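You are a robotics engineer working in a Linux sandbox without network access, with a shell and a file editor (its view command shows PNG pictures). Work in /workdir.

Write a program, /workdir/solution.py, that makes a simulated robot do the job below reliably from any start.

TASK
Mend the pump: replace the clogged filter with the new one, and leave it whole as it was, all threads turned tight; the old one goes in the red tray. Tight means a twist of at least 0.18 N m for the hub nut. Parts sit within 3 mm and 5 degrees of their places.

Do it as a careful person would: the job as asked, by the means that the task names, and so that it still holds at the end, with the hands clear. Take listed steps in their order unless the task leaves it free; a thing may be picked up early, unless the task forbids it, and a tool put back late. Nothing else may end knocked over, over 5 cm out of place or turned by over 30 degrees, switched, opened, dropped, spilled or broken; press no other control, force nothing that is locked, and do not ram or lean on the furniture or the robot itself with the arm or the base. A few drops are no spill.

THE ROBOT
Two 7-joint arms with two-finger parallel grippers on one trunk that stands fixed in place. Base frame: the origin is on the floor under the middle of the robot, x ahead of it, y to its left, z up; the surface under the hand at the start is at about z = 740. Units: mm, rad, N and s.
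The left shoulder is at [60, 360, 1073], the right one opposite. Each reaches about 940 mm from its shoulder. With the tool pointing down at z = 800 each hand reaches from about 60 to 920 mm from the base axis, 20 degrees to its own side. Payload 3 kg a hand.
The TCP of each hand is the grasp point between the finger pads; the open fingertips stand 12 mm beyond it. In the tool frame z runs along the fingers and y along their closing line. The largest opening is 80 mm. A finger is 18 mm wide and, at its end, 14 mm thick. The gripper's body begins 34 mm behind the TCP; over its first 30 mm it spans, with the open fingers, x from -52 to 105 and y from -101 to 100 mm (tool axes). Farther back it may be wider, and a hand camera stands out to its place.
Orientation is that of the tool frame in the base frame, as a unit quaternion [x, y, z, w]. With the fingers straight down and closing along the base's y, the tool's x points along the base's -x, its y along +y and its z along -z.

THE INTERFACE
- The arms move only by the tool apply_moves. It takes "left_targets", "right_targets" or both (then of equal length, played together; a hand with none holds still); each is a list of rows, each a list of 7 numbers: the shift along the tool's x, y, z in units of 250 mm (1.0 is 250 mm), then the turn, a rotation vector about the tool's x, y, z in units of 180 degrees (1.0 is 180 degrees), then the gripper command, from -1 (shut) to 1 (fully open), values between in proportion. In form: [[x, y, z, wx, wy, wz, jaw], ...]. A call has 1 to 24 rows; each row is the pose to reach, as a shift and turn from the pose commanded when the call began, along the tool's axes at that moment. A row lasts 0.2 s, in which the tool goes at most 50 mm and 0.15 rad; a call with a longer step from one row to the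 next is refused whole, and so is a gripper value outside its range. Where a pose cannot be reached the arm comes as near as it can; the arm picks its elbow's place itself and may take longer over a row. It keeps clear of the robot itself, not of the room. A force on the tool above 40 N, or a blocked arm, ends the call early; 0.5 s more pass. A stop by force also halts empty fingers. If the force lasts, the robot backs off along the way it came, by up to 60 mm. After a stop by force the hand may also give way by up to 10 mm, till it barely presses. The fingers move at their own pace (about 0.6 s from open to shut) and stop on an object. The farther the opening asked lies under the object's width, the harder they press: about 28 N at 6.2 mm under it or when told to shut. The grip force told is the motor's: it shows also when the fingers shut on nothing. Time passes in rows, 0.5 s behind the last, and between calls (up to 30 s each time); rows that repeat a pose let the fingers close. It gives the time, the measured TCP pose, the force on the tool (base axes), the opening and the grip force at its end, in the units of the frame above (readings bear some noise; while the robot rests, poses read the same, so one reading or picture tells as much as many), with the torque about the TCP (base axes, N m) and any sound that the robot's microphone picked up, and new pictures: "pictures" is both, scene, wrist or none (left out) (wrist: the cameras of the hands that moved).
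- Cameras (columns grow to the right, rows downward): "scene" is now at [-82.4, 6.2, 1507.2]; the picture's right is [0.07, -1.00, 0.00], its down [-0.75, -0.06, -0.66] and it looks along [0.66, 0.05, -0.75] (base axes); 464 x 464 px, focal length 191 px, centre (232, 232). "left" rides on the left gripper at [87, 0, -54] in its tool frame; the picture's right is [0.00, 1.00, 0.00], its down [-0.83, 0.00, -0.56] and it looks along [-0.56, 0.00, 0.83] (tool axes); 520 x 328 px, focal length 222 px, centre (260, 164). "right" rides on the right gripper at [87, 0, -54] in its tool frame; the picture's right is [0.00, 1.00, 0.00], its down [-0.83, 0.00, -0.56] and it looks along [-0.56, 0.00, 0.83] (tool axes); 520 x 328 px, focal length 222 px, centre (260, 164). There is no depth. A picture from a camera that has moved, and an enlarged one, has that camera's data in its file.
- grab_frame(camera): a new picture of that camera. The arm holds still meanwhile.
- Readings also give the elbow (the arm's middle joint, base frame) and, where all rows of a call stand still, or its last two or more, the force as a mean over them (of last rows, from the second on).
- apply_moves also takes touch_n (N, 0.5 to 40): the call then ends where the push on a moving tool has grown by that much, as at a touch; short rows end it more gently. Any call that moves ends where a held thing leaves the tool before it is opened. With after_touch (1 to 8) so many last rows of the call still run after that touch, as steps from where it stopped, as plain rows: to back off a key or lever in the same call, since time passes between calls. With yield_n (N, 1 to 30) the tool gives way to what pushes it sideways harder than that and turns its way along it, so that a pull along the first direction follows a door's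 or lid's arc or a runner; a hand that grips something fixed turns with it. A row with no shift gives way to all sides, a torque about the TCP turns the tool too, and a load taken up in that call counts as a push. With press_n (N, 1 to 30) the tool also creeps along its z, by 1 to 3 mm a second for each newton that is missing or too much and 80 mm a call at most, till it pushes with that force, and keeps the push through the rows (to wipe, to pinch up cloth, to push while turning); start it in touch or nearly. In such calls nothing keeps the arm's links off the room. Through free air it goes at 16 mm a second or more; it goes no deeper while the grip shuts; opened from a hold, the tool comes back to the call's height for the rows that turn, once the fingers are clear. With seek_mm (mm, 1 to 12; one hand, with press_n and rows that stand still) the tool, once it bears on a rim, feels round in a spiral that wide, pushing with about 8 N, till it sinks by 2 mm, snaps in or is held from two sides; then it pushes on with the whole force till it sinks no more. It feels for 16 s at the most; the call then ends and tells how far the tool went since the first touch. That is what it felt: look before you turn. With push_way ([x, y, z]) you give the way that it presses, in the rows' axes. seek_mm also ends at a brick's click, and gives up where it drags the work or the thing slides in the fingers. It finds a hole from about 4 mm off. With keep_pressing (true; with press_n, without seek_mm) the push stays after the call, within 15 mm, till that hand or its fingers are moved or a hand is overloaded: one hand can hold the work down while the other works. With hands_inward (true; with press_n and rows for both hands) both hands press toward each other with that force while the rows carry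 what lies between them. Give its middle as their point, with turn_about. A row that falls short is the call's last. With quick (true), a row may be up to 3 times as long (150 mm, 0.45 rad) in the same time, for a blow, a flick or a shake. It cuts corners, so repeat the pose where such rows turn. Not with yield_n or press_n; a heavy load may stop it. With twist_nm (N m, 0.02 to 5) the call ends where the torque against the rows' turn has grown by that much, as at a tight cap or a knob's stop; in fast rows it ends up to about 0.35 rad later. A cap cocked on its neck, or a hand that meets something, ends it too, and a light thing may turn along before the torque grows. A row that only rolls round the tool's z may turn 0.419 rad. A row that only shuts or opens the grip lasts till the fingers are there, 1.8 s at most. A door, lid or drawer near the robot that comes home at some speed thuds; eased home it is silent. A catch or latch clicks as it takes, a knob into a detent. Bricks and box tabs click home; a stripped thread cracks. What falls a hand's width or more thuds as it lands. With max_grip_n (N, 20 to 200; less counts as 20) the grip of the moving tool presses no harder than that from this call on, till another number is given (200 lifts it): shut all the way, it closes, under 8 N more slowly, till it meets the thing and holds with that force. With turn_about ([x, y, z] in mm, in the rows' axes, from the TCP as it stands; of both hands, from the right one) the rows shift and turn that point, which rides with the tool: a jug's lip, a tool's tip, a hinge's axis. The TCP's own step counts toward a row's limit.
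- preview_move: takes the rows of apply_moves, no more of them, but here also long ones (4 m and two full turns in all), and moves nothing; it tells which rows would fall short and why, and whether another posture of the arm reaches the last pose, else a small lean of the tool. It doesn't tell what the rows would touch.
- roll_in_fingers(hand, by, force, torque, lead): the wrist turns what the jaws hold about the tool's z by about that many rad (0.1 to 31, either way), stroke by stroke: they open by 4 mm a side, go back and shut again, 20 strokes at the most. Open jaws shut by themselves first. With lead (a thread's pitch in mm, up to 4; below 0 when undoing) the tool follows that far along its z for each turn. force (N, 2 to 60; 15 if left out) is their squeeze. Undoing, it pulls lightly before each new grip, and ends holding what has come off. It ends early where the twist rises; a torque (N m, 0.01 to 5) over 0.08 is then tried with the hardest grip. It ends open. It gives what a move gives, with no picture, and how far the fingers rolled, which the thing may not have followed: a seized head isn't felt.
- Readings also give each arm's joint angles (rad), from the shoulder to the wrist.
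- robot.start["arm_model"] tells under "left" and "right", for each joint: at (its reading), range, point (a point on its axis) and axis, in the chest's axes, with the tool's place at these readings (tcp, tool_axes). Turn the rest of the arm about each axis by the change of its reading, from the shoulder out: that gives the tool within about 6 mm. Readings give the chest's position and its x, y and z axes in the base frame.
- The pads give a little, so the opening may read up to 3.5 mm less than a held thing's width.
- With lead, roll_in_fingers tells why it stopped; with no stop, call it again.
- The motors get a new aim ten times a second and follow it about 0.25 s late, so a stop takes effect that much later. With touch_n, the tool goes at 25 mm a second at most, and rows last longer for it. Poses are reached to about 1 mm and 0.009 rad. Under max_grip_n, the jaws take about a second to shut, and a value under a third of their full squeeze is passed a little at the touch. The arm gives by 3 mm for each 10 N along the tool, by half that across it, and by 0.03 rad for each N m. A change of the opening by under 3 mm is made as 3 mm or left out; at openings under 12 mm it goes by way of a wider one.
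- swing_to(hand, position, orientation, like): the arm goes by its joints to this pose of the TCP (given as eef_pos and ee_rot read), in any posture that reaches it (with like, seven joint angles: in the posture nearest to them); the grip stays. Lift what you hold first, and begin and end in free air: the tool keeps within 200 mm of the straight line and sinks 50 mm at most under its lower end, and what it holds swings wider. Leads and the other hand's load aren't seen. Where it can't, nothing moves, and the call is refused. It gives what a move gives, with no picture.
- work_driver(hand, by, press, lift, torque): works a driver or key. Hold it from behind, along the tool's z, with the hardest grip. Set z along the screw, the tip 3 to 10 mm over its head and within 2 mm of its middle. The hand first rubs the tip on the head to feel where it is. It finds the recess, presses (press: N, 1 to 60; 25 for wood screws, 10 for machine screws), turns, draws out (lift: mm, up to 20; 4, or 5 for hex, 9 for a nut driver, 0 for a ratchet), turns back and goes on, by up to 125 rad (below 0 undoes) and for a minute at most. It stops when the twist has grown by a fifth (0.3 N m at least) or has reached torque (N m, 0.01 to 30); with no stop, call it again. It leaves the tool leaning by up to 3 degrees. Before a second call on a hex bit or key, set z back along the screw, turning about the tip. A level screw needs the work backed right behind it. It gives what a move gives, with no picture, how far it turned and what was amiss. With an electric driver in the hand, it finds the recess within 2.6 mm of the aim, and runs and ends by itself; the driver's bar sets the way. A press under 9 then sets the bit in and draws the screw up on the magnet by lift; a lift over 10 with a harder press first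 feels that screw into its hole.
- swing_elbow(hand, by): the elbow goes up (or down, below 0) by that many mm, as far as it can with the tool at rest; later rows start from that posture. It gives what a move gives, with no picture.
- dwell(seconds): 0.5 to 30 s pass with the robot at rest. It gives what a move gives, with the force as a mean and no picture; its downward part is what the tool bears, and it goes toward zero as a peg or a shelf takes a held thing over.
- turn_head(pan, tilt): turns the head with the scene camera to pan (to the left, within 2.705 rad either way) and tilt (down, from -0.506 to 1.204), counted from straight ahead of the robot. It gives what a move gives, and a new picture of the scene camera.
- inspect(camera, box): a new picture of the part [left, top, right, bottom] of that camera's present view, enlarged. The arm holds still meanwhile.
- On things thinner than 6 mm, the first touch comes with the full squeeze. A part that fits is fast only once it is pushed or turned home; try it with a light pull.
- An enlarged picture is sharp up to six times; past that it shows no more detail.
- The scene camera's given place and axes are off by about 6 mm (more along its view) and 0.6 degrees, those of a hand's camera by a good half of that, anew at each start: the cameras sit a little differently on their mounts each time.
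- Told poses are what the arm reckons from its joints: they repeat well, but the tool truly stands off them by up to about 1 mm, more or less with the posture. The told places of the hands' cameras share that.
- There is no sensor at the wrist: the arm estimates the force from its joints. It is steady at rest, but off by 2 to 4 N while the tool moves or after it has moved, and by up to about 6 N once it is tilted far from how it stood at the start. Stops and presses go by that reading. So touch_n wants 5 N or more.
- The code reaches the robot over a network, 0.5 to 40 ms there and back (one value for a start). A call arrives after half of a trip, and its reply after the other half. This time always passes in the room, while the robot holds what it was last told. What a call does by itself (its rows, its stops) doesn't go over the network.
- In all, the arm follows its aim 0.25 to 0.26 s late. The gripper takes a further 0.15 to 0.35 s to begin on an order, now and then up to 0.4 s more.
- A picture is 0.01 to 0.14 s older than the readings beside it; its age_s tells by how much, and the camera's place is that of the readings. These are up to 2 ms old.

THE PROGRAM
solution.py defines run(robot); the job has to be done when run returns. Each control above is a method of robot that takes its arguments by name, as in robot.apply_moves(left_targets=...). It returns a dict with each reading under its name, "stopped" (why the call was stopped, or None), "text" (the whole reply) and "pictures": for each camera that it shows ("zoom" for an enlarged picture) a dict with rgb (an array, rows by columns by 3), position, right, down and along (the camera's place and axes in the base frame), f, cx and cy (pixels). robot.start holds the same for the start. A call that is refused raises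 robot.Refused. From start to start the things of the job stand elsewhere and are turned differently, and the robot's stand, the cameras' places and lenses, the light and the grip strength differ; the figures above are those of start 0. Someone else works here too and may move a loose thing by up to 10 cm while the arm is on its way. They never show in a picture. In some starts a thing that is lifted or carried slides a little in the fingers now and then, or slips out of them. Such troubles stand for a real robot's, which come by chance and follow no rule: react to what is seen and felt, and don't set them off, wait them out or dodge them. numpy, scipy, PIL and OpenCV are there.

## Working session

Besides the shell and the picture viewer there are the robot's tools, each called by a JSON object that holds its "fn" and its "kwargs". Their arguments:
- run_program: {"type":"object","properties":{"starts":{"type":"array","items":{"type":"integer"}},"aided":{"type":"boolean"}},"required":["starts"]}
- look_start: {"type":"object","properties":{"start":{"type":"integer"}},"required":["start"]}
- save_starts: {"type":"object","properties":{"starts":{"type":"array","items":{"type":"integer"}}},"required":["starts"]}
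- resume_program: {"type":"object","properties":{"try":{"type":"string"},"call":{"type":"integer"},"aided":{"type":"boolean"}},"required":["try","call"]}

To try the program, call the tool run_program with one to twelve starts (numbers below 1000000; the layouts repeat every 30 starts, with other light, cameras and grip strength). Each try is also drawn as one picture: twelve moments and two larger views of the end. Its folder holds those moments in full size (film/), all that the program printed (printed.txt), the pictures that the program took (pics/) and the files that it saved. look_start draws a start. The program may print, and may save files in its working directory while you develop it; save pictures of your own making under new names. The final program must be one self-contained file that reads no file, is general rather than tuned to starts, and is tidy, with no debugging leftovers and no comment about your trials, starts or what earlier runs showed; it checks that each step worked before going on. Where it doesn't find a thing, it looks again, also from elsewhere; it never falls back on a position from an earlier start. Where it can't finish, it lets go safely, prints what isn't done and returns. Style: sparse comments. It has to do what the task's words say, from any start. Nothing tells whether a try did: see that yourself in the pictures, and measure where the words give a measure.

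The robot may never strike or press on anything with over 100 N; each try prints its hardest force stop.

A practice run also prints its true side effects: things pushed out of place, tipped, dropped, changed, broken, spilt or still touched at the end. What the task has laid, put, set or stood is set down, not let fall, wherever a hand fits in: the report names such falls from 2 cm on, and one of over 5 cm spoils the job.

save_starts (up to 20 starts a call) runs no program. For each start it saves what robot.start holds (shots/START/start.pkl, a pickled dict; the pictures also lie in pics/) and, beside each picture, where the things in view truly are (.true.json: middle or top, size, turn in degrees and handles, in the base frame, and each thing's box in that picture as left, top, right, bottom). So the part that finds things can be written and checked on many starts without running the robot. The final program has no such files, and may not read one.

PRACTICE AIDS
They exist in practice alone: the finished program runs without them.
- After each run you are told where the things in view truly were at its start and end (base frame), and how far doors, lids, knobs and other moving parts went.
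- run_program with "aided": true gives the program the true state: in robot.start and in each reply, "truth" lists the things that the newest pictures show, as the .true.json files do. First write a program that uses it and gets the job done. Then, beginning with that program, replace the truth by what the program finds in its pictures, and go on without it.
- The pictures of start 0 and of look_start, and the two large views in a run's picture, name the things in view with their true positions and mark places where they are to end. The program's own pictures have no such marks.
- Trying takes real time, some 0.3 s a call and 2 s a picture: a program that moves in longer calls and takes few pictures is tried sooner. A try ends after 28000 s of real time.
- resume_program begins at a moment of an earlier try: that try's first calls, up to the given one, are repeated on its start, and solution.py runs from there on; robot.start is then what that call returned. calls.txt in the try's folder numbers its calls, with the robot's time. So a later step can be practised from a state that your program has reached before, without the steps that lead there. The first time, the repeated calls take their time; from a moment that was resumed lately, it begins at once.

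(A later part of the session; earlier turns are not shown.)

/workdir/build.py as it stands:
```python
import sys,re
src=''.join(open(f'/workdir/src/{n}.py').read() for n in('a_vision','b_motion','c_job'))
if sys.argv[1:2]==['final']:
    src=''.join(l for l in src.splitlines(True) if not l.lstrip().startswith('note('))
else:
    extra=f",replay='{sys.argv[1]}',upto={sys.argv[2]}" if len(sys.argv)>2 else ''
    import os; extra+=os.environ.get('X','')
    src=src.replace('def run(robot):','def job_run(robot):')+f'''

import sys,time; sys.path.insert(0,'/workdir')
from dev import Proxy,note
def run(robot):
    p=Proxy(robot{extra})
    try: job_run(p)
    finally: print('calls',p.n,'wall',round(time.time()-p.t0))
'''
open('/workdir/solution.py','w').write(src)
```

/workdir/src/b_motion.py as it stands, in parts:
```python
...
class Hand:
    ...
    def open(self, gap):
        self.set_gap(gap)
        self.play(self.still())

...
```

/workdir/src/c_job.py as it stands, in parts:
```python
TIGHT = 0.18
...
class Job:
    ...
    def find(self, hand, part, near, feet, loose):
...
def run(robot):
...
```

View /workdir/runs/047_start1007/film.png

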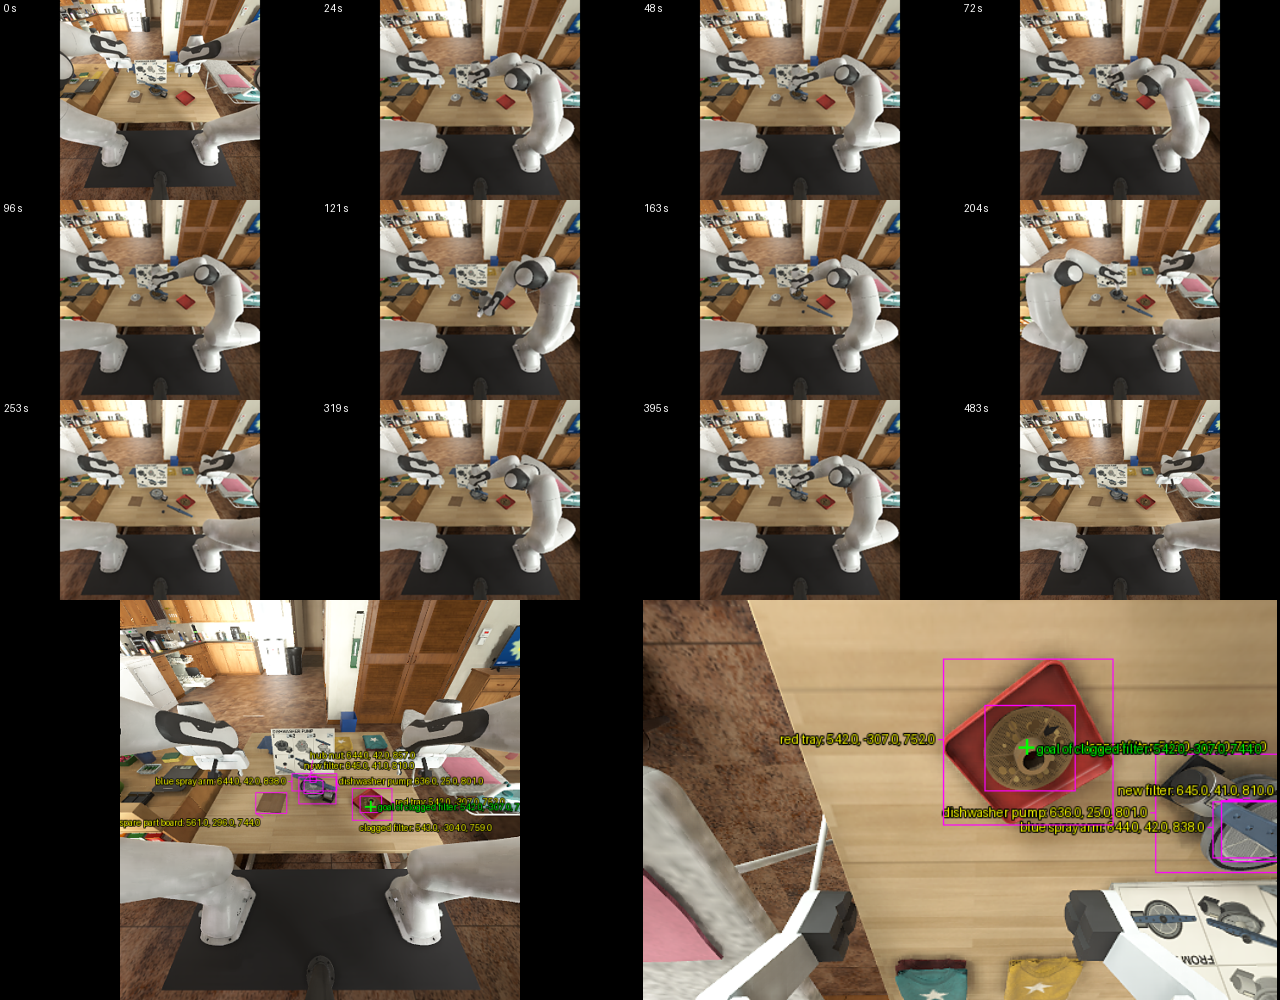

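```bash
cd /workdir; cat > cs.py <<'E'
import sys,glob,os,itertools
for d in sorted(glob.glob('runs/'+sys.argv[1])):
    L=[l.split() for l in open(d+'/calls.txt') if l[0].isdigit()]
    pics={int(f[:3]):f for f in os.listdir(d+'/pics') if f.endswith('.png')}
    s=''; k=0
    for l in L:
        n=l[3]
        if n=='apply_moves': k+=1; continue
        s+=(str(k) if k else '')+{'grab_frame':'g','inspect':'I','swing_to':'S','turn_head':'H'}[n]; k=0
    print(d[-4:],s+str(k))
E
python3 cs.py '047*'; ls runs/047_start1007/pics | head
```

```text
1000 2HI1g1g1g1g1g1g2g43I3g5g1S1g3I4g3gI2g1g1S1g6g6g5g2g1g2g1g1g1g1g1gI2g2g3g1g2g11g3g3g1g3g9g2g3g1g2g62g1
1001 2HI1g1g1g1g1g1g2g43I3g4g2g3I3g4gI2g1g1g1g6g6g5g2g1g2g1g1g1g1g1gI1g2g3g1g2g11g3g3g1g2g6g2S2g3g1g2g61g1
1002 2HI1g1g1g1g1g1g2g43I3g4g1S1g3I3g4gI2g1g1g1g6g6g5g2g1g2g1g1g1g1g1gI2g2g3g1g2g12g3g3g1g2g6g2g2g1g1gI2g3g1g2g95g1
1003 2HI1g1g1g1g1g1g2g43I3g4g2g3I3g4gI2g1g1S1g6g6g4g2g1g2g1g1g1g1g1gI2g2g3g1g2g13g3g3g1g2g7g2g3g1g2g72g1
1004 2HI1g1g1g1g1g1g2g43I4g4g2g3I3g4g1SI1g1g1g1g6g6g5g2g1g2g1g1g1g1g1gI2g2g3g1g2g11g3g3g1g2g6g2g3g1g2g63g1
1005 2HI1g1g1g1g1g1g2g49I3g4g1S1g3I3g4gI2g1g1g6g6g5g2g1g2g1g1g1g1g1gI2g2g3g1g2g11g3S2g3g1g2g6g2g3g1g2g60g1
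1006 2HI1g1g1g1g1g1g2g43I4g4g2g3I3g4g1SI1g1g1g1g6g6g4g2g1g2g1g1g1g1g1gI1g2g3g1g2g11g3g3g1g2g6g2g3g1g2g85g1
1007 2HI1g1g1g1g1g1g2g43I3g5g2g3I3g4gI2g1g1g1g6g6g5g2g1g2g1g1g1g1g1gI1g2g3g1g2g12g3g3g1g2g7g2g3g1g2g155g1
1008 2HI1g1g1g1g1g1g2g43I3g4g2g3I3g4gI2g1g1g1g6g6g5g2g1g2g1g1g1g1g1gI2g2g3g4g2g3g1g2g11g3g3g1g2g6g2g3g1g2g70g1
1009 2HI1g1g1g1g1g1g2g43I4g3g2g3I3g4gI2g1g1g1g6g6g5g2g1g2g1g1g1g1g1gI1g2g2g1g2g3g1g2g12g3g3g1g2g6g2g3g1g2g62g1
1010 2HI1g1g1g1g1g1g2g49I3g4g1S1g3I3g5gI2g1g1g6g6g4g2g1g2S1g1g1g1g1g1gI1g2g3g1g2g10g3g3g1g2g7g2S2g3g1g2g61g1
1011 2HI1g1g1g1g1g1g2g43I3g4g2g3I3g4gI2g1g1g1g6g6g4g2g1g2g1g1g1g1g1gI1g2g3g1g2g13g3g3g1g2g7g2g3g1g2g61g1
000_left.json
000_left.png
000_right.json
000_right.png
000_scene.json
000_scene.png
003_scene.json
003_scene.png
004_zoom.json
004_zoom.png
```

```bash
cd /workdir; python3 - <<'E'
import glob,re
out=[]
for f in sorted(glob.glob('runs/0[34]*/log.txt')):
    t=open(f).read()
    if 'mended' not in open(f.replace('log.txt','printed.txt')).read(): continue
    N=re.findall(r'TRUE.*?N\[[^\]]*\] y(-?\d+)',t); P=re.findall(r'TRUE.*?P\[[^\]]*\] y(-?\d+)',t); T=re.findall(r'# TIGHT \[.*\] ([\d.-]+)',t)
    if N and P and T: out.append((f[5:-8],(int(N[-1])-int(P[-1]))%360,float(T[-1]),'DROP hub' in t or 'SLIP hub' in t))
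print(len(out)); print(' '.join(f'{a}{"*" if s else ""}:{d}' for _,a,d,s in sorted(out,key=lambda r:r[1])))
E
```

```text
30
159*:0.45 172:0.32 181:0.28 183:0.48 184:0.35 186*:0.63 193:0.42 194:0.51 195:0.5 196*:0.67 198:0.32 199:0.5 201:0.27 201*:0.4 201:0.45 202*:0.41 204:0.42 204:0.48 204*:0.36 205*:0.45 206*:0.39 206*:0.43 207:0.43 207*:0.39 208:0.73 209:0.39 231*:0.38 237*:0.53 246*:0.46 250*:0.41
```

```bash
cd /workdir; python3 build.py; tail -8 solution.py; cat tw.py
```

```text
import sys,time; sys.path.insert(0,'/workdir')
from dev import Proxy,note
def run(robot):
    p=Proxy(robot)
    try: job_run(p)
    finally: print('calls',p.n,'wall',round(time.time()-p.t0))
import sys,glob,re
for d in sorted(sum((glob.glob('runs/'+a) for a in sys.argv[1:]),[])):
    L=open(d+'/log.txt').read().split('\n')
    T=[i for i,l in enumerate(L) if '# TIGHT' in l]
    if not T: continue
    s=max(i for i,l in enumerate(L[:T[-1]]) if '# twist 0 ' in l)
    o=[];ny=py=None;n0=p0=None
    for i,l in enumerate(L[:T[-1]+1]):
        if 'TRUE' in l:
            m=re.search(r'N\[\S+ y(\S+)',l); ny=int(m[1]) if m else ny
            m=re.search(r'P\[\S+ y(\S+)',l); py=int(m[1]) if m else py
        if i==s-2: n0,p0=ny,py
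        if i>=s and '# twist' in l and n0 is not None: o.append(f"{float(l.split()[3]):.2f}/{(n0-ny+180)%360-180}/{p0-py}")
    print(d[5:],' '.join(o[-8:]),'drop',L[T[-1]].split()[-1])
```

{"fn": "run_program", "kwargs": {"starts": [1007,1002,1006,1008], "aided": true}}

```text
start 1007: the program ran to its end; ended at 406 s after 264 calls; force stops 0; side effects: none; picture: runs/048_start1007/film.png
truly, at the start (base frame, mm): dishwasher pump middle [635.0, 24.0, 801.0], turned -116.0 degrees; new filter middle [619.0, 309.0, 763.0], turned 20.0 degrees; blue spray arm middle [644.0, 41.0, 838.0], turned -116.0 degrees; hub nut middle [644.0, 41.0, 857.0], turned -116.0 degrees; clogged filter middle [644.0, 41.0, 809.0], turned -116.0 degrees; dwp scrap top [542.0, -307.0, 744.0], turned -52.0 degrees; red tray middle [542.0, -307.0, 752.0], turned -52.0 degrees; spare part board middle [561.0, 296.0, 744.0], turned -96.0 degrees
truly, at the end (base frame, mm): dishwasher pump middle [635.0, 24.0, 801.0], turned -116.0 degrees; new filter middle [644.0, 41.0, 810.0], turned 4.0 degrees; blue spray arm middle [644.0, 42.0, 838.0], turned -116.0 degrees; hub nut middle [643.0, 41.0, 857.0], turned 68.0 degrees; clogged filter middle [542.0, -304.0, 759.0], turned -143.0 degrees; dwp scrap top [542.0, -307.0, 744.0], turned -52.0 degrees; red tray middle [542.0, -307.0, 752.0], turned -52.0 degrees; spare part board middle [561.0, 296.0, 744.0], turned -96.0 degrees
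The pump is mended; the hub nut took a twist of about 0.49 N m.
calls 264 wall 620

start 1002: the program ran to its end; ended at 477 s after 339 calls; force stops 0; side effects: none; picture: runs/048_start1002/film.png
truly, at the start (base frame, mm): dishwasher pump middle [524.0, 0.0, 801.0], turned -138.0 degrees; new filter middle [549.0, 332.0, 763.0], turned -151.0 degrees; blue spray arm middle [538.0, 13.0, 838.0], turned -138.0 degrees; hub nut middle [538.0, 13.0, 857.0], turned -138.0 degrees; clogged filter middle [538.0, 13.0, 809.0], turned -138.0 degrees; dwp scrap top [615.0, -306.0, 744.0], turned -62.0 degrees; red tray middle [615.0, -306.0, 752.0], turned -62.0 degrees; spare part board middle [546.0, 298.0, 744.0], turned -107.0 degrees; pump leaflet middle [852.0, 113.0, 873.0], turned -86.0 degrees
truly, at the end (base frame, mm): dishwasher pump middle [524.0, 0.0, 801.0], turned -138.0 degrees; new filter middle [538.0, 13.0, 810.0], turned 162.0 degrees; blue spray arm middle [538.0, 12.0, 838.0], turned -139.0 degrees; hub nut middle [538.0, 13.0, 857.0], turned 55.0 degrees; clogged filter middle [619.0, -304.0, 759.0], turned -177.0 degrees; dwp scrap top [615.0, -306.0, 744.0], turned -62.0 degrees; spare part board middle [546.0, 298.0, 744.0], turned -107.0 degrees; red tray middle [615.0, -306.0, 752.0], turned -62.0 degrees; kitchen scale middle [570.0, 805.0, 889.0], turned 90.0 degrees
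The pump is mended; the hub nut took a twist of about 0.44 N m.
calls 339 wall 745

start 1006: the program ran to its end; ended at 493 s after 336 calls; force stops 0; side effects: none; picture: runs/048_start1006/film.png
truly, at the start (base frame, mm): dishwasher pump middle [589.0, -14.0, 801.0], turned -121.0 degrees; new filter middle [631.0, 234.0, 763.0], turned -173.0 degrees; blue spray arm middle [599.0, 3.0, 838.0], turned -121.0 degrees; hub nut middle [599.0, 3.0, 857.0], turned -121.0 degrees; clogged filter middle [599.0, 3.0, 809.0], turned -121.0 degrees; dwp scrap top [580.0, -334.0, 744.0], turned -56.0 degrees; red tray middle [580.0, -334.0, 752.0], turned -56.0 degrees; spare part board middle [588.0, 322.0, 744.0], turned -102.0 degrees
truly, at the end (base frame, mm): dishwasher pump middle [589.0, -13.0, 801.0], turned -121.0 degrees; new filter middle [599.0, 3.0, 810.0], turned 179.0 degrees; blue spray arm middle [598.0, 3.0, 838.0], turned -121.0 degrees; hub nut middle [599.0, 3.0, 857.0], turned 72.0 degrees; clogged filter middle [581.0, -334.0, 759.0], turned -151.0 degrees; dwp scrap top [580.0, -334.0, 744.0], turned -56.0 degrees; red tray middle [580.0, -334.0, 752.0], turned -56.0 degrees; spare part board middle [588.0, 322.0, 744.0], turned -102.0 degrees; kitchen scale middle [570.0, 805.0, 889.0], turned 90.0 degrees
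The pump is mended; the hub nut took a twist of about 0.29 N m.
calls 336 wall 755

start 1008: the program ran to its end; ended at 442 s after 290 calls; force stops 0; side effects: none; picture: runs/048_start1008/film.png
truly, at the start (base frame, mm): dishwasher pump middle [608.0, -41.0, 801.0], turned -94.0 degrees; new filter middle [536.0, 330.0, 763.0], turned 117.0 degrees; blue spray arm middle [609.0, -22.0, 838.0], turned -94.0 degrees; hub nut middle [609.0, -22.0, 857.0], turned -94.0 degrees; clogged filter middle [609.0, -22.0, 809.0], turned -94.0 degrees; dwp scrap top [638.0, -331.0, 744.0], turned -88.0 degrees; red tray middle [638.0, -331.0, 752.0], turned -88.0 degrees; spare part board middle [604.0, 324.0, 744.0], turned -60.0 degrees; pump leaflet middle [870.0, 42.0, 873.0], turned -103.0 degrees
truly, at the end (base frame, mm): dishwasher pump middle [608.0, -40.0, 801.0], turned -95.0 degrees; new filter middle [610.0, -21.0, 810.0], turned 84.0 degrees; blue spray arm middle [610.0, -21.0, 838.0], turned -95.0 degrees; hub nut middle [610.0, -21.0, 857.0], turned 76.0 degrees; clogged filter middle [639.0, -331.0, 759.0], turned -128.0 degrees; dwp scrap top [638.0, -331.0, 744.0], turned -88.0 degrees; spare part board middle [604.0, 324.0, 744.0], turned -60.0 degrees; red tray middle [638.0, -331.0, 752.0], turned -88.0 degrees
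The pump is mended; the hub nut took a twist of about 0.55 N m.
calls 290 wall 639
```

```bash
cd /workdir; cat > so.py <<'E'
import sys,re
L=open(f'runs/{sys.argv[1]}/log.txt').read().split('\n')
s=max(i for i,l in enumerate(L) if '# threaded' in l); o=[]; tw=[]
def fl():
    if tw: print('     twists',' '.join(tw)); tw.clear()
ny=''
for i,l in enumerate(L[s:],s):
    m=re.search(r'TRUE.*N\[\d+,-?\d+,(\d+)\] y(\S+)',l)
    if m: ny=f'{m[1]}/{m[2]}'
    if '# twist' in l: tw.append(l.split()[3]+'@'+ny.split('/')[1]); un=l.split()[4]
    elif '# TIGHT' in l: fl(); print(l,'unloaded',un)
    elif 'screw_on' in l and 'roll' in l and 'grip_nut' not in l and 'tighten' not in l:
        fl(); n=L[i+1]; m=re.search(r'TRUE.*N\[\d+,-?\d+,(\d+)\] y(\S+)',n)
        print(l.split()[0],re.search(r'Tz \S+',l)[0],re.search(r'\{.*\}',l)[0],l[l.find(' g '):][:75],m and m.groups())
E
python3 so.py 048_start1002; python3 so.py 048_start1006; python3 so.py 048_start1008; grep -h "# \(SLIP\|LOW\|REGRIP\|SEEK\|load None\|pick.*None\|grip\)" runs/048_start1008/log.txt | cut -c1-150
```

```text
242 Tz -0.18 {'twist_nm': 0.35}  g 31.6 stopped in row 12 (right hand): the torque grew by the amoun ('863', '169')
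     twists 0.25@166 0.26@164 0.21@161 0.16@159 0.16@157 0.21@154 0.18@152 0.23@150 0.09@148 0.11@145 0.17@143 0.11@140 0.29@138 0.36@136 0.3@134 0.26@132 0.35@129 0.26@127 0.16@124 0.09@122 0.11@120 0.1@117 0.09@115 0.05@113 0.17@110 0.13@108 0.14@106 0.12@104 0.1@101 0.19@99 0.17@97 0.19@95 0.06@92 0.15@90 0.21@87 0.07@85
287 Tz 0.05 {'twist_nm': 0.35}  g 32.3  ('862', '170')
292 Tz -0.03 {'twist_nm': 0.35}  g 32.0  ('861', '-107')
297 Tz 0.0 {'twist_nm': 0.35}  g 30.9  ('860', '-23')
302 Tz -0.01 {'twist_nm': 0.35}  g 30.3  ('859', '62')
307 Tz 0.07 {'twist_nm': 0.35}  g 30.9  ('858', '148')
312 Tz -0.02 {'twist_nm': 0.35}  g 31.6  ('857', '-128')
317 Tz -0.09 {'twist_nm': 0.25}  g 32.0  ('857', '95')
318 Tz -0.09 {'twist_nm': 0.25}  g 32.0 stopped in row 3 (right hand): the torque grew by the amount ('857', '79')
     twists 0.02@77 0.11@74 0.16@72 0.18@70 0.18@68 0.28@66 0.29@63 0.28@61 0.3@59 0.44@57 0.55@55
  # TIGHT [0.28 0.29 0.43 0.55] 0.44 unloaded -0.0
239 Tz 0.13 {'twist_nm': 0.35}  g 32.2  ('863', '173')
244 Tz -0.06 {'twist_nm': 0.35}  g 33.0  ('862', '-101')
249 Tz -0.03 {'twist_nm': 0.35}  g 32.8  ('861', '-17')
254 Tz 0.05 {'twist_nm': 0.35}  g 31.5  ('860', '67')
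259 Tz 0.0 {'twist_nm': 0.35}  g 30.2  ('859', '149')
264 Tz 0.01 {'twist_nm': 0.35}  g 30.2  ('858', '-122')
269 Tz 0.21 {'twist_nm': 0.35}  g 30.2 stopped in row 9 (right hand): the torque grew by the amount ('858', '70')
     twists -0.03@67 -0.02@65 0.03@62 0.09@60 -0.02@58 -0.02@55 -0.06@53 -0.08@51 -0.09@49 -0.2@46 -0.17@44 -0.1@42 -0.13@39 -0.13@37 -0.11@35 -0.09@33
294 Tz 0.12 {'twist_nm': 0.25}  g 32.6 stopped in row 17 (right hand): the torque grew by the amoun ('857', '-83')
     twists -0.07@-85 -0.01@-87 -0.09@-90 -0.1@-92 -0.04@-94 -0.03@-96 -0.01@-99 0.01@-101 -0.0@-103 0.02@-105 -0.0@-108 0.01@-110 -0.05@-112 -0.08@-114 -0.03@-116 0.02@-119
319 Tz -0.02 {'twist_nm': 0.25}  g 30.6  ('857', '105')
320 Tz -0.08 {'twist_nm': 0.25}  g 30.6 stopped in row 4 (right hand): the torque grew by the amount ('857', '84')
     twists 0.2@83 0.23@80 0.29@78 0.29@76 0.34@74 0.39@72
  # TIGHT [0.29 0.29 0.34 0.39] 0.29 unloaded 0.01
226 Tz 0.02 {'twist_nm': 0.35}  g 30.5  ('863', '-169')
231 Tz -0.07 {'twist_nm': 0.35}  g 30.0  ('862', '-80')
236 Tz 0.09 {'twist_nm': 0.35}  g 31.6  ('861', '4')
241 Tz -0.04 {'twist_nm': 0.35}  g 31.4  ('860', '90')
246 Tz -0.2 {'twist_nm': 0.35}  g 32.0  ('859', '174')
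251 Tz -0.15 {'twist_nm': 0.35}  g 32.2  ('858', '-101')
256 Tz -0.02 {'twist_nm': 0.35}  g 32.9  ('858', '-17')
261 Tz -0.13 {'twist_nm': 0.25}  g 31.6  ('857', '-155')
262 Tz -0.02 {'twist_nm': 0.25}  g 31.4 stopped in row 13 (right hand): the torque grew by the amoun ('857', '116')
     twists -0.05@113 -0.09@112 0.02@109 0.19@107 0.25@105 0.1@102 0.06@100 0.11@98 0.1@95 0.08@93 0.18@91 0.13@89 0.32@87 0.29@84 0.09@82 0.26@80 0.38@78 0.58@76
  # TIGHT [0.09 0.26 0.38 0.58] 0.55 unloaded -0.04
  # SLIP hub nut [365.8 -22.6 847.9]
  # grip hub nut [ -0.15   0.   -14.37] (array([ -0.15,   0.  , -14.37]), array([ -0.13,  -0.02, -65.09]))
  # grip spray arm [ -0.46   0.   -14.02] (array([ -0.46,   0.  , -14.02]), array([0.  , 0.  , 0.21]))
  # grip clogged filter [ -1.07   0.   -35.72] (array([ -1.07,   0.  , -35.72]), array([ 0.  ,  0.  , 37.51]))
  # grip clogged filter [ -0.24   0.   -32.19] (array([ -0.24,   0.  , -32.19]), array([-0.06, -0.08, 37.05]))
  # grip new filter [  0.26   0.   -28.46] (array([  0.26,   0.  , -28.46]), array([-0.06,  0.  , 17.73]))
  # grip spray arm [  0.49   0.   -14.42] (array([  0.49,   0.  , -14.42]), array([-0.23, -0.11,  0.04]))
  # grip hub nut [ -0.38   0.   -13.58] (array([ -0.38,   0.  , -13.58]), array([ -0.13,   0.1 , -64.68]))
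```

```bash
cd /workdir; python3 build.py final; md5sum solution.py keep/final_047.py
```

```text
41e214f3595404f8724afbfcfc1dc46d  solution.py
41e214f3595404f8724afbfcfc1dc46d  keep/final_047.py
```

{"fn": "run_program", "kwargs": {"starts": [1012,1013,1014,1015,1016,1017,1018,1019,1020,1021,1022,1023]}}

```text
start 1012: the program ran to its end; ended at 410 s after 265 calls; force stops 1, the hardest at 40 N; side effects: none; picture: runs/049_start1012/film.png
truly, at the start (base frame, mm): dishwasher pump middle [577.0, 78.0, 801.0], turned -56.0 degrees; new filter middle [495.0, 426.0, 763.0], turned -3.0 degrees; blue spray arm middle [566.0, 93.0, 838.0], turned -56.0 degrees; hub nut middle [566.0, 93.0, 857.0], turned -56.0 degrees; clogged filter middle [566.0, 93.0, 809.0], turned -56.0 degrees; dwp scrap top [491.0, -251.0, 744.0], turned -94.0 degrees; spare part board middle [565.0, 397.0, 744.0], turned -97.0 degrees; red tray middle [491.0, -251.0, 752.0], turned -94.0 degrees
truly, at the end (base frame, mm): dishwasher pump middle [575.0, 78.0, 801.0], turned -56.0 degrees; new filter middle [565.0, 93.0, 810.0], turned -56.0 degrees; blue spray arm middle [564.0, 94.0, 838.0], turned -56.0 degrees; hub nut middle [564.0, 94.0, 857.0], turned 148.0 degrees; clogged filter middle [493.0, -251.0, 759.0], turned -80.0 degrees; dwp scrap top [491.0, -251.0, 744.0], turned -94.0 degrees; spare part board middle [565.0, 397.0, 744.0], turned -97.0 degrees; red tray middle [491.0, -251.0, 752.0], turned -94.0 degrees
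The pump is mended; the hub nut took a twist of about 0.36 N m.

start 1013: the program ran to its end; ended at 413 s after 261 calls; force stops 0; side effects: none; picture: runs/049_start1013/film.png
truly, at the start (base frame, mm): dishwasher pump middle [697.0, -42.0, 801.0], turned -122.0 degrees; new filter middle [632.0, 254.0, 763.0], turned 20.0 degrees; blue spray arm middle [707.0, -26.0, 838.0], turned -122.0 degrees; hub nut middle [707.0, -26.0, 857.0], turned -122.0 degrees; clogged filter middle [707.0, -26.0, 809.0], turned -122.0 degrees; dwp scrap top [697.0, -376.0, 744.0], turned -80.0 degrees; spare part board middle [603.0, 251.0, 744.0], turned -98.0 degrees; red tray middle [697.0, -376.0, 752.0], turned -80.0 degrees
truly, at the end (base frame, mm): dishwasher pump middle [697.0, -42.0, 801.0], turned -122.0 degrees; new filter middle [707.0, -26.0, 809.0], turned -2.0 degrees; blue spray arm middle [707.0, -27.0, 838.0], turned -122.0 degrees; hub nut middle [707.0, -26.0, 857.0], turned -44.0 degrees; clogged filter middle [697.0, -376.0, 759.0], turned -150.0 degrees; dwp scrap top [697.0, -376.0, 744.0], turned -80.0 degrees; spare part board middle [603.0, 251.0, 744.0], turned -98.0 degrees; red tray middle [697.0, -376.0, 752.0], turned -80.0 degrees; kitchen scale middle [670.0, 755.0, 889.0], turned 90.0 degrees
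The pump is mended; the hub nut took a twist of about 0.35 N m.

start 1014: the program ran to its end; ended at 405 s after 254 calls; force stops 0; side effects: none; picture: runs/049_start1014/film.png
truly, at the start (base frame, mm): dishwasher pump middle [565.0, 48.0, 801.0], turned -125.0 degrees; new filter middle [522.0, 375.0, 763.0], turned 109.0 degrees; blue spray arm middle [576.0, 64.0, 838.0], turned -125.0 degrees; hub nut middle [576.0, 64.0, 857.0], turned -125.0 degrees; clogged filter middle [576.0, 64.0, 809.0], turned -125.0 degrees; dwp scrap top [524.0, -239.0, 744.0], turned -120.0 degrees; red tray middle [524.0, -239.0, 752.0], turned -120.0 degrees; spare part board middle [574.0, 312.0, 744.0], turned -98.0 degrees; pump leaflet middle [838.0, 150.0, 873.0], turned -96.0 degrees
truly, at the end (base frame, mm): dishwasher pump middle [564.0, 48.0, 801.0], turned -125.0 degrees; new filter middle [575.0, 63.0, 810.0], turned 54.0 degrees; blue spray arm middle [575.0, 63.0, 838.0], turned -125.0 degrees; hub nut middle [575.0, 63.0, 857.0], turned 60.0 degrees; clogged filter middle [525.0, -238.0, 759.0], turned -149.0 degrees; dwp scrap top [524.0, -239.0, 744.0], turned -120.0 degrees; spare part board middle [574.0, 312.0, 744.0], turned -98.0 degrees; red tray middle [524.0, -239.0, 752.0], turned -120.0 degrees
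The pump is mended; the hub nut took a twist of about 0.52 N m.

start 1015: the program ran to its end; ended at 406 s after 267 calls; force stops 0; side effects: none; picture: runs/049_start1015/film.png
truly, at the start (base frame, mm): dishwasher pump middle [610.0, -38.0, 801.0], turned -46.0 degrees; new filter middle [725.0, 243.0, 763.0], turned 75.0 degrees; blue spray arm middle [596.0, -24.0, 838.0], turned -46.0 degrees; hub nut middle [596.0, -24.0, 857.0], turned -46.0 degrees; clogged filter middle [596.0, -24.0, 809.0], turned -46.0 degrees; dwp scrap top [686.0, -375.0, 744.0], turned -108.0 degrees; spare part board middle [657.0, 246.0, 744.0], turned -84.0 degrees; red tray middle [686.0, -375.0, 752.0], turned -108.0 degrees; pump leaflet middle [934.0, 75.0, 873.0], turned -86.0 degrees
truly, at the end (base frame, mm): dishwasher pump middle [609.0, -38.0, 801.0], turned -46.0 degrees; new filter middle [597.0, -24.0, 810.0], turned 74.0 degrees; blue spray arm middle [596.0, -23.0, 838.0], turned -47.0 degrees; hub nut middle [596.0, -24.0, 857.0], turned 157.0 degrees; clogged filter middle [687.0, -374.0, 759.0], turned -79.0 degrees; dwp scrap top [686.0, -375.0, 744.0], turned -108.0 degrees; red tray middle [686.0, -375.0, 752.0], turned -108.0 degrees; spare part board middle [657.0, 246.0, 744.0], turned -84.0 degrees; kitchen scale middle [670.0, 755.0, 889.0], turned 90.0 degrees
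The pump is mended; the hub nut took a twist of about 0.50 N m.

start 1016: the program ran to its end; ended at 451 s after 305 calls; force stops 0; side effects: none; picture: runs/049_start1016/film.png
truly, at the start (base frame, mm): dishwasher pump middle [574.0, 35.0, 801.0], turned -71.0 degrees; new filter middle [592.0, 380.0, 763.0], turned -2.0 degrees; blue spray arm middle [567.0, 53.0, 838.0], turned -71.0 degrees; hub nut middle [567.0, 53.0, 857.0], turned -71.0 degrees; clogged filter middle [567.0, 53.0, 809.0], turned -71.0 degrees; dwp scrap top [665.0, -270.0, 744.0], turned -119.0 degrees; red tray middle [665.0, -270.0, 752.0], turned -119.0 degrees; spare part board middle [542.0, 331.0, 744.0], turned -92.0 degrees; pump leaflet middle [921.0, 105.0, 873.0], turned -82.0 degrees
truly, at the end (base frame, mm): dishwasher pump middle [574.0, 36.0, 801.0], turned -70.0 degrees; new filter middle [568.0, 53.0, 810.0], turned -10.0 degrees; blue spray arm middle [567.0, 54.0, 838.0], turned -70.0 degrees; hub nut middle [567.0, 54.0, 857.0], turned 103.0 degrees; clogged filter middle [668.0, -269.0, 759.0], turned -101.0 degrees; dwp scrap top [665.0, -270.0, 744.0], turned -119.0 degrees; spare part board middle [542.0, 331.0, 744.0], turned -92.0 degrees; red tray middle [665.0, -270.0, 752.0], turned -119.0 degrees
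The pump is mended; the hub nut took a twist of about 0.38 N m.

start 1017: the program ran to its end; ended at 431 s after 282 calls; force stops 0; side effects: none; picture: runs/049_start1017/film.png
truly, at the start (base frame, mm): dishwasher pump middle [566.0, -134.0, 801.0], turned -98.0 degrees; new filter middle [624.0, 123.0, 763.0], turned 160.0 degrees; blue spray arm middle [568.0, -115.0, 838.0], turned -98.0 degrees; hub nut middle [568.0, -115.0, 857.0], turned -98.0 degrees; clogged filter middle [568.0, -115.0, 809.0], turned -98.0 degrees; dwp scrap top [656.0, -484.0, 744.0], turned -62.0 degrees
truly, at the end (base frame, mm): dishwasher pump middle [565.0, -133.0, 801.0], turned -97.0 degrees; new filter middle [567.0, -115.0, 810.0], turned 142.0 degrees; blue spray arm middle [567.0, -113.0, 838.0], turned -98.0 degrees; hub nut middle [567.0, -114.0, 857.0], turned 96.0 degrees; clogged filter middle [659.0, -483.0, 759.0], turned -136.0 degrees; dwp scrap top [656.0, -484.0, 744.0], turned -62.0 degrees; kitchen scale middle [620.0, 655.0, 889.0], turned 90.0 degrees; red tray middle [656.0, -484.0, 752.0], turned -62.0 degrees; spare part board middle [613.0, 170.0, 744.0], turned -88.0 degrees
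The pump is mended; the hub nut took a twist of about 0.45 N m.

start 1018: the program ran to its end; ended at 399 s after 253 calls; force stops 0; side effects: none; picture: runs/049_start1018/film.png
truly, at the start (base frame, mm): dishwasher pump middle [631.0, 28.0, 801.0], turned -104.0 degrees; new filter middle [575.0, 349.0, 763.0], turned -72.0 degrees; blue spray arm middle [636.0, 47.0, 838.0], turned -104.0 degrees; hub nut middle [636.0, 47.0, 857.0], turned -104.0 degrees; clogged filter middle [636.0, 47.0, 809.0], turned -104.0 degrees; dwp scrap top [661.0, -265.0, 744.0], turned -109.0 degrees; spare part board middle [566.0, 266.0, 744.0], turned -91.0 degrees; red tray middle [661.0, -265.0, 752.0], turned -109.0 degrees
truly, at the end (base frame, mm): dishwasher pump middle [631.0, 29.0, 801.0], turned -104.0 degrees; new filter middle [636.0, 47.0, 810.0], turned -104.0 degrees; blue spray arm middle [637.0, 47.0, 838.0], turned -104.0 degrees; hub nut middle [636.0, 47.0, 857.0], turned 97.0 degrees; clogged filter middle [664.0, -264.0, 759.0], turned -131.0 degrees; dwp scrap top [661.0, -265.0, 744.0], turned -109.0 degrees; spare part board middle [566.0, 266.0, 744.0], turned -91.0 degrees; red tray middle [661.0, -265.0, 752.0], turned -109.0 degrees
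The pump is mended; the hub nut took a twist of about 0.46 N m.

start 1019: the program ran to its end; ended at 429 s after 268 calls; force stops 1, the hardest at 40 N; side effects: none; picture: runs/049_start1019/film.png
truly, at the start (base frame, mm): dishwasher pump middle [530.0, -118.0, 801.0], turned -64.0 degrees; new filter middle [595.0, 198.0, 763.0], turned -128.0 degrees; blue spray arm middle [521.0, -101.0, 838.0], turned -64.0 degrees; hub nut middle [521.0, -101.0, 857.0], turned -64.0 degrees; clogged filter middle [521.0, -101.0, 809.0], turned -64.0 degrees; dwp scrap top [641.0, -423.0, 744.0], turned -71.0 degrees; red tray middle [641.0, -423.0, 752.0], turned -71.0 degrees; spare part board middle [590.0, 132.0, 744.0], turned -91.0 degrees; pump leaflet middle [885.0, -55.0, 873.0], turned -83.0 degrees
truly, at the end (base frame, mm): dishwasher pump middle [529.0, -118.0, 801.0], turned -64.0 degrees; new filter middle [521.0, -101.0, 810.0], turned 175.0 degrees; blue spray arm middle [521.0, -100.0, 838.0], turned -65.0 degrees; hub nut middle [521.0, -101.0, 857.0], turned 136.0 degrees; clogged filter middle [639.0, -420.0, 759.0], turned -101.0 degrees; dwp scrap top [641.0, -423.0, 744.0], turned -71.0 degrees; kitchen scale middle [620.0, 655.0, 889.0], turned 90.0 degrees; red tray middle [641.0, -423.0, 752.0], turned -71.0 degrees; spare part board middle [590.0, 132.0, 744.0], turned -91.0 degrees
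The pump is mended; the hub nut took a twist of about 0.44 N m.

start 1020: the program ran to its end; ended at 425 s after 278 calls; force stops 0; side effects: none; picture: runs/049_start1020/film.png
truly, at the start (base frame, mm): dishwasher pump middle [585.0, 19.0, 801.0], turned -125.0 degrees; new filter middle [736.0, 318.0, 763.0], turned 151.0 degrees; blue spray arm middle [596.0, 35.0, 838.0], turned -125.0 degrees; hub nut middle [596.0, 35.0, 857.0], turned -125.0 degrees; clogged filter middle [596.0, 35.0, 809.0], turned -125.0 degrees; dwp scrap top [642.0, -278.0, 744.0], turned -85.0 degrees; spare part board middle [662.0, 315.0, 744.0], turned -99.0 degrees; red tray middle [642.0, -278.0, 752.0], turned -85.0 degrees
truly, at the end (base frame, mm): dishwasher pump middle [585.0, 19.0, 801.0], turned -125.0 degrees; new filter middle [597.0, 34.0, 810.0], turned 115.0 degrees; blue spray arm middle [595.0, 35.0, 838.0], turned -125.0 degrees; hub nut middle [596.0, 35.0, 857.0], turned 79.0 degrees; clogged filter middle [643.0, -278.0, 759.0], turned -153.0 degrees; dwp scrap top [642.0, -278.0, 744.0], turned -85.0 degrees; spare part board middle [662.0, 315.0, 744.0], turned -99.0 degrees; red tray middle [642.0, -278.0, 752.0], turned -85.0 degrees; iron heat dial middle [491.0, -835.0, 939.0], turned to 0.0 degrees (shut 0.0, open 270.0)
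truly, parts that move: iron heat dial turns from 0 (shut) to 270 (open) degrees: 0 at the start, 0 to 0 on the way, 0 at the end
The pump is mended; the hub nut took a twist of about 0.34 N m.

start 1021: the program ran to its end; ended at 446 s after 309 calls; force stops 0; side effects: none; picture: runs/049_start1021/film.png
truly, at the start (base frame, mm): dishwasher pump middle [522.0, -70.0, 801.0], turned -90.0 degrees; new filter middle [543.0, 171.0, 763.0], turned -85.0 degrees; blue spray arm middle [522.0, -51.0, 838.0], turned -90.0 degrees; hub nut middle [522.0, -51.0, 857.0], turned -90.0 degrees; clogged filter middle [522.0, -51.0, 809.0], turned -90.0 degrees; dwp scrap top [536.0, -350.0, 744.0], turned -101.0 degrees; red tray middle [536.0, -350.0, 752.0], turned -101.0 degrees; spare part board middle [492.0, 192.0, 744.0], turned -72.0 degrees; pump leaflet middle [852.0, 8.0, 873.0], turned -73.0 degrees
truly, at the end (base frame, mm): dishwasher pump middle [521.0, -70.0, 801.0], turned -90.0 degrees; new filter middle [522.0, -51.0, 810.0], turned -31.0 degrees; blue spray arm middle [521.0, -50.0, 838.0], turned -91.0 degrees; hub nut middle [521.0, -51.0, 857.0], turned 88.0 degrees; clogged filter middle [539.0, -348.0, 759.0], turned -124.0 degrees; dwp scrap top [536.0, -350.0, 744.0], turned -101.0 degrees; red tray middle [536.0, -350.0, 752.0], turned -101.0 degrees; spare part board middle [492.0, 192.0, 744.0], turned -72.0 degrees; kitchen scale middle [570.0, 755.0, 889.0], turned 90.0 degrees
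The pump is mended; the hub nut took a twist of about 0.84 N m.

start 1022: the program ran to its end; ended at 536 s after 401 calls; force stops 0; side effects: none; picture: runs/049_start1022/film.png
truly, at the start (base frame, mm): dishwasher pump middle [490.0, 8.0, 801.0], turned -46.0 degrees; new filter middle [625.0, 332.0, 763.0], turned 61.0 degrees; blue spray arm middle [476.0, 22.0, 838.0], turned -46.0 degrees; hub nut middle [476.0, 22.0, 857.0], turned -46.0 degrees; clogged filter middle [476.0, 22.0, 809.0], turned -46.0 degrees; dwp scrap top [609.0, -337.0, 744.0], turned -110.0 degrees; spare part board middle [557.0, 307.0, 744.0], turned -77.0 degrees; red tray middle [609.0, -337.0, 752.0], turned -110.0 degrees; pump leaflet middle [865.0, 50.0, 873.0], turned -86.0 degrees
truly, at the end (base frame, mm): dishwasher pump middle [489.0, 8.0, 801.0], turned -45.0 degrees; new filter middle [476.0, 21.0, 810.0], turned 13.0 degrees; blue spray arm middle [475.0, 21.0, 838.0], turned -46.0 degrees; hub nut middle [475.0, 21.0, 857.0], turned -143.0 degrees; clogged filter middle [610.0, -337.0, 759.0], turned -87.0 degrees; dwp scrap top [609.0, -337.0, 744.0], turned -110.0 degrees; spare part board middle [557.0, 307.0, 744.0], turned -77.0 degrees; red tray middle [609.0, -337.0, 752.0], turned -110.0 degrees; kitchen scale middle [570.0, 805.0, 889.0], turned 90.0 degrees
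The pump is mended; the hub nut took a twist of about 0.53 N m.

start 1023: the program ran to its end; ended at 565 s after 369 calls; force stops 0; side effects: none; picture: runs/049_start1023/film.png
truly, at the start (base frame, mm): dishwasher pump middle [590.0, 2.0, 801.0], turned -63.0 degrees; new filter middle [660.0, 274.0, 763.0], turned 97.0 degrees; blue spray arm middle [582.0, 19.0, 838.0], turned -63.0 degrees; hub nut middle [582.0, 19.0, 857.0], turned -63.0 degrees; clogged filter middle [582.0, 19.0, 809.0], turned -63.0 degrees; dwp scrap top [590.0, -305.0, 744.0], turned -85.0 degrees; red tray middle [590.0, -305.0, 752.0], turned -85.0 degrees; spare part board middle [616.0, 297.0, 744.0], turned -88.0 degrees; pump leaflet middle [929.0, 77.0, 873.0], turned -97.0 degrees
truly, at the end (base frame, mm): dishwasher pump middle [590.0, 2.0, 801.0], turned -63.0 degrees; new filter middle [582.0, 19.0, 810.0], turned 57.0 degrees; blue spray arm middle [581.0, 20.0, 838.0], turned -62.0 degrees; hub nut middle [581.0, 19.0, 857.0], turned 58.0 degrees; clogged filter middle [592.0, -304.0, 759.0], turned -90.0 degrees; dwp scrap top [590.0, -305.0, 744.0], turned -85.0 degrees; red tray middle [590.0, -305.0, 752.0], turned -85.0 degrees; spare part board middle [616.0, 297.0, 744.0], turned -88.0 degrees
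The pump is mended; the hub nut took a twist of about 0.42 N m.
```

```bash
cd /workdir; md5sum solution.py keep/final_047.py; python3 cs.py '049*'; python3 - <<'E'
from PIL import Image
import glob
fs=sorted(glob.glob('/workdir/runs/047_*/film.png')+glob.glob('/workdir/runs/049_*/film.png'))
ims=[Image.open(f).crop((640,600,1280,1000)).resize((320,200)) for f in fs]
M=Image.new('RGB',(320*4,200*6))
for i,m in enumerate(ims): M.paste(m,(i%4*320,i//4*200))
M.save('/workdir/pics/ends.png')
E
```

```text
41e214f3595404f8724afbfcfc1dc46d  solution.py
41e214f3595404f8724afbfcfc1dc46d  keep/final_047.py
1012 2HI1g1g1g1g1g1g2g43I3g5g2g3I3g4gI2g1g1g1g6g6g4g2g1g2g1g1g1g1g1gI2g2g3g1g2g12g3g3g1g2g6g2S2g3g1g2g63g1
1013 2HI1g1g1g1g1g1g2g49I3g4g2g3I3g4gI2g1g1g1g6g6g4g2g1g2g1g1g1g1g1gI1g2g3g1g2g12g3g3g1g2g6g2g3g1g2g58g1
1014 2HI1g1g1g1g1g1g2g43I4g4g2g3I3g4g1SI1g1g1g6g6g4g2g1g2g1g1g1g1g1gI2g2g3g1g2g11g3g3g1g2g6g2g3g1g2g57g1
1015 2HI1g1g1g1g1g1g2g43I4g4g2g3I3g4gI2g1g1g1g6g6g5g2g1g2S1g1g1g1g1g1gI1g2g3g1g2g10g3g3g1g2g7g2g3g1g2g67g1
1016 2HI1g1g1g1g1g1g2g43I4g4g2g3I3g4gI2g1g1g6g6g4g2g1g2g1g1g1g1g1gI2g2g3g1g2g10g3S2g3g1g2g6g2g3g1g2g107g1
1017 2HI1g1g1g1g1g1g2g43I3g4g1S1g3I3g4gI2g1g1g1g6g6g3g2g1g2g1g1g1g1g1gI1g2g3g1g2g11g3S2g3g1g2g6g2g3g1g2g83g1
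1018 2HI1g1g1g1g1g1g2g43I3g4g2g3I3g3gI2g1g1g6g6g3g2g1g2g1g1g1g1g1gI1g2g3g1g2g12g3g3g1g2g6g2g3g1g2g60g1
1019 2HI1g1g1g1g1g1g2g43I3g4g1S1g3I3g4gI2g1g1g1g6g1g1g6g3g2g1g2g1g1g1g1g1gI2g2g3g1g2g14g3S2g3g1g2g6g2g3g1g2g61g1
1020 2HI1g1g1g1g1g1g2g43I3g4g2g3I4g2g3g1g3g4gI2g1g1g6g6g5g2g1g2g1g1g1g1g1gI2g2g3g1g2g11g3g3g1g2g7g2S2g3g1g2g64g1
1021 2HI1g1g1g1g1g1g2g43I3g4g1S1g3I3g4gI2g1g1g6g6g5g2g1g2S1g1g1g1g1g1gI1g2g3g1g2g11g3g3g1g2g6g2g3g1g2g111g1
1022 2HI1g1g1g1g1g1g2g43I4g1g1S1gI2g3g1g3g4g2g3I3g7gI2g1g1g1g6g7g1g6g5g2g1g2g1g1g1g1g1gI2g2g3g1g2g12g3g3g1g2g6g2g3g1g2g168g1
1023 2HI1g1g1g1g1g1g2g43I4g1g1g1gI9I2g6g1g1gI1gI7I9S1g1g1gI2g3g1g3g4g2g3I3g5gI2g1g1g1g6g6g5g2g1g2S1g1g1g1g1g1gI1g2g3g1g2g11g3g3g1g2g6g2g3g4g1g1gI2g2g1g1g1gI2S2g3g1g2g62g1
```

View /workdir/pics/ends.png

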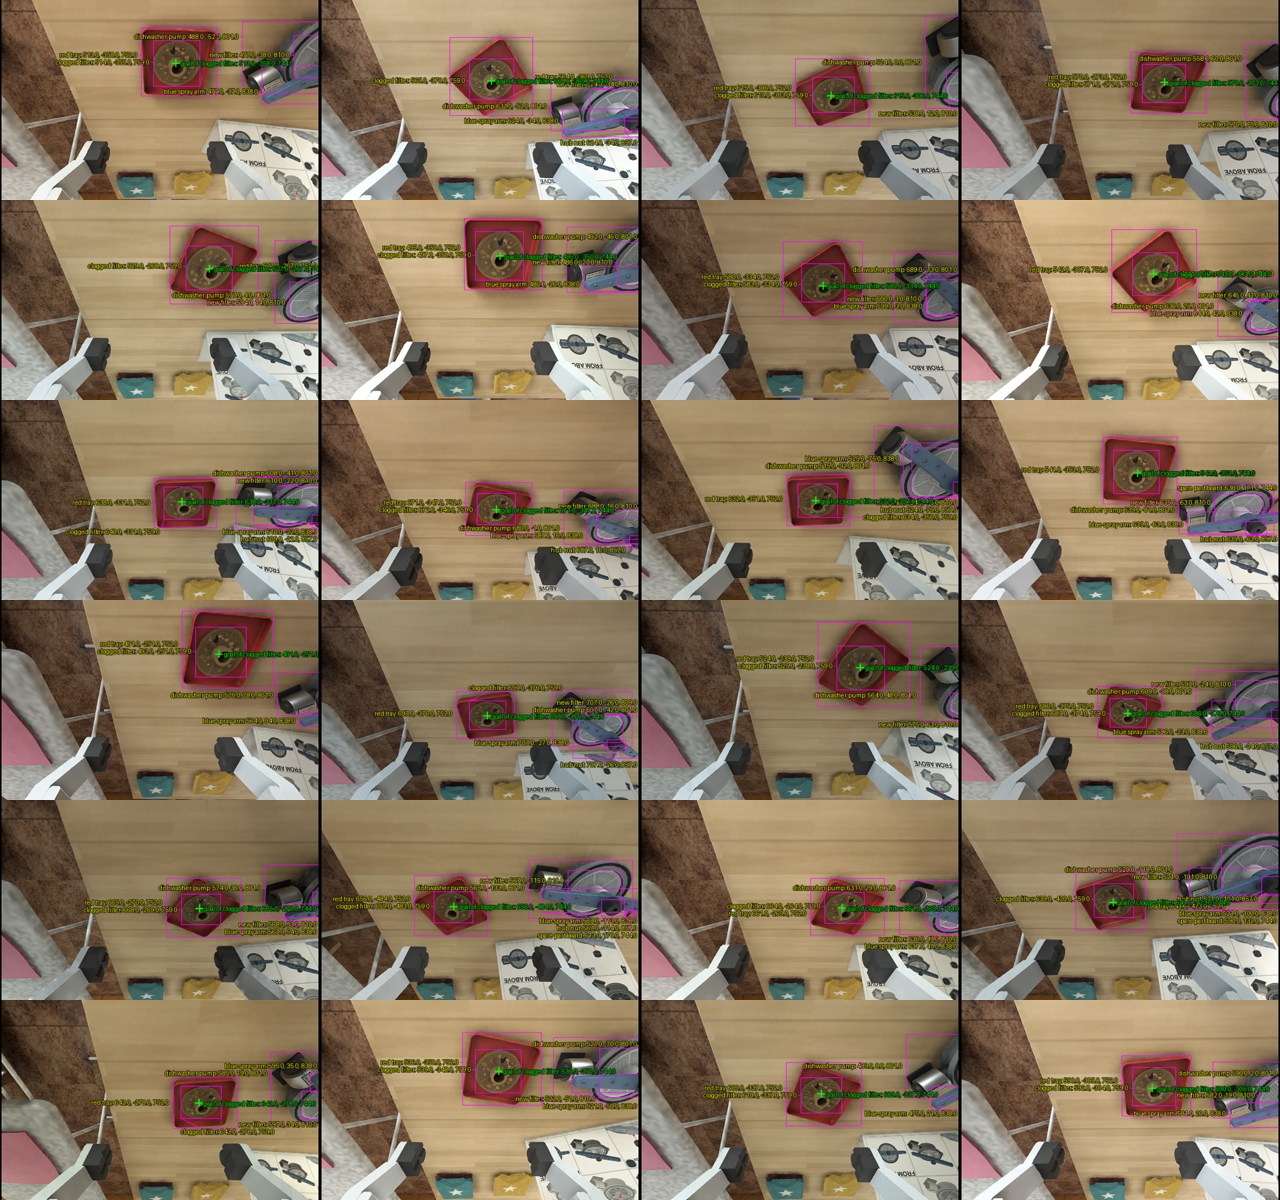

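```bash
cd /workdir; python3 - <<'E'
from PIL import Image,ImageDraw
import os
def pics(run):
    d=f'runs/{run}/pics'; return {int(f[:3]):f'{d}/{f}' for f in sorted(os.listdir(d)) if f.endswith('.png') and f[:3]!='000'}
def row(run,a,n=6):
    P=pics(run); ks=[k for k in sorted(P) if k>=a][:n]; return [(f'{run[-4:]} #{k}',P[k]) for k in ks]
rows=[row('049_start1020',78),row('049_start1022',63),row('049_start1022',128),row('049_start1023',63),row('049_start1023',262),row('049_start1019',108),row('047_start1008',152),row('047_start1002',186)]
M=Image.new('RGB',(260*6,164*len(rows))); D=ImageDraw.Draw(M)
for j,r in enumerate(rows):
    for i,(t,f) in enumerate(r):
        M.paste(Image.open(f).convert('RGB').resize((260,164)),(i*260,j*164)); D.text((i*260+3,j*164+2),t,fill=(255,255,0))
M.save('pics/m.png')
E
```

```text
(no output)
```

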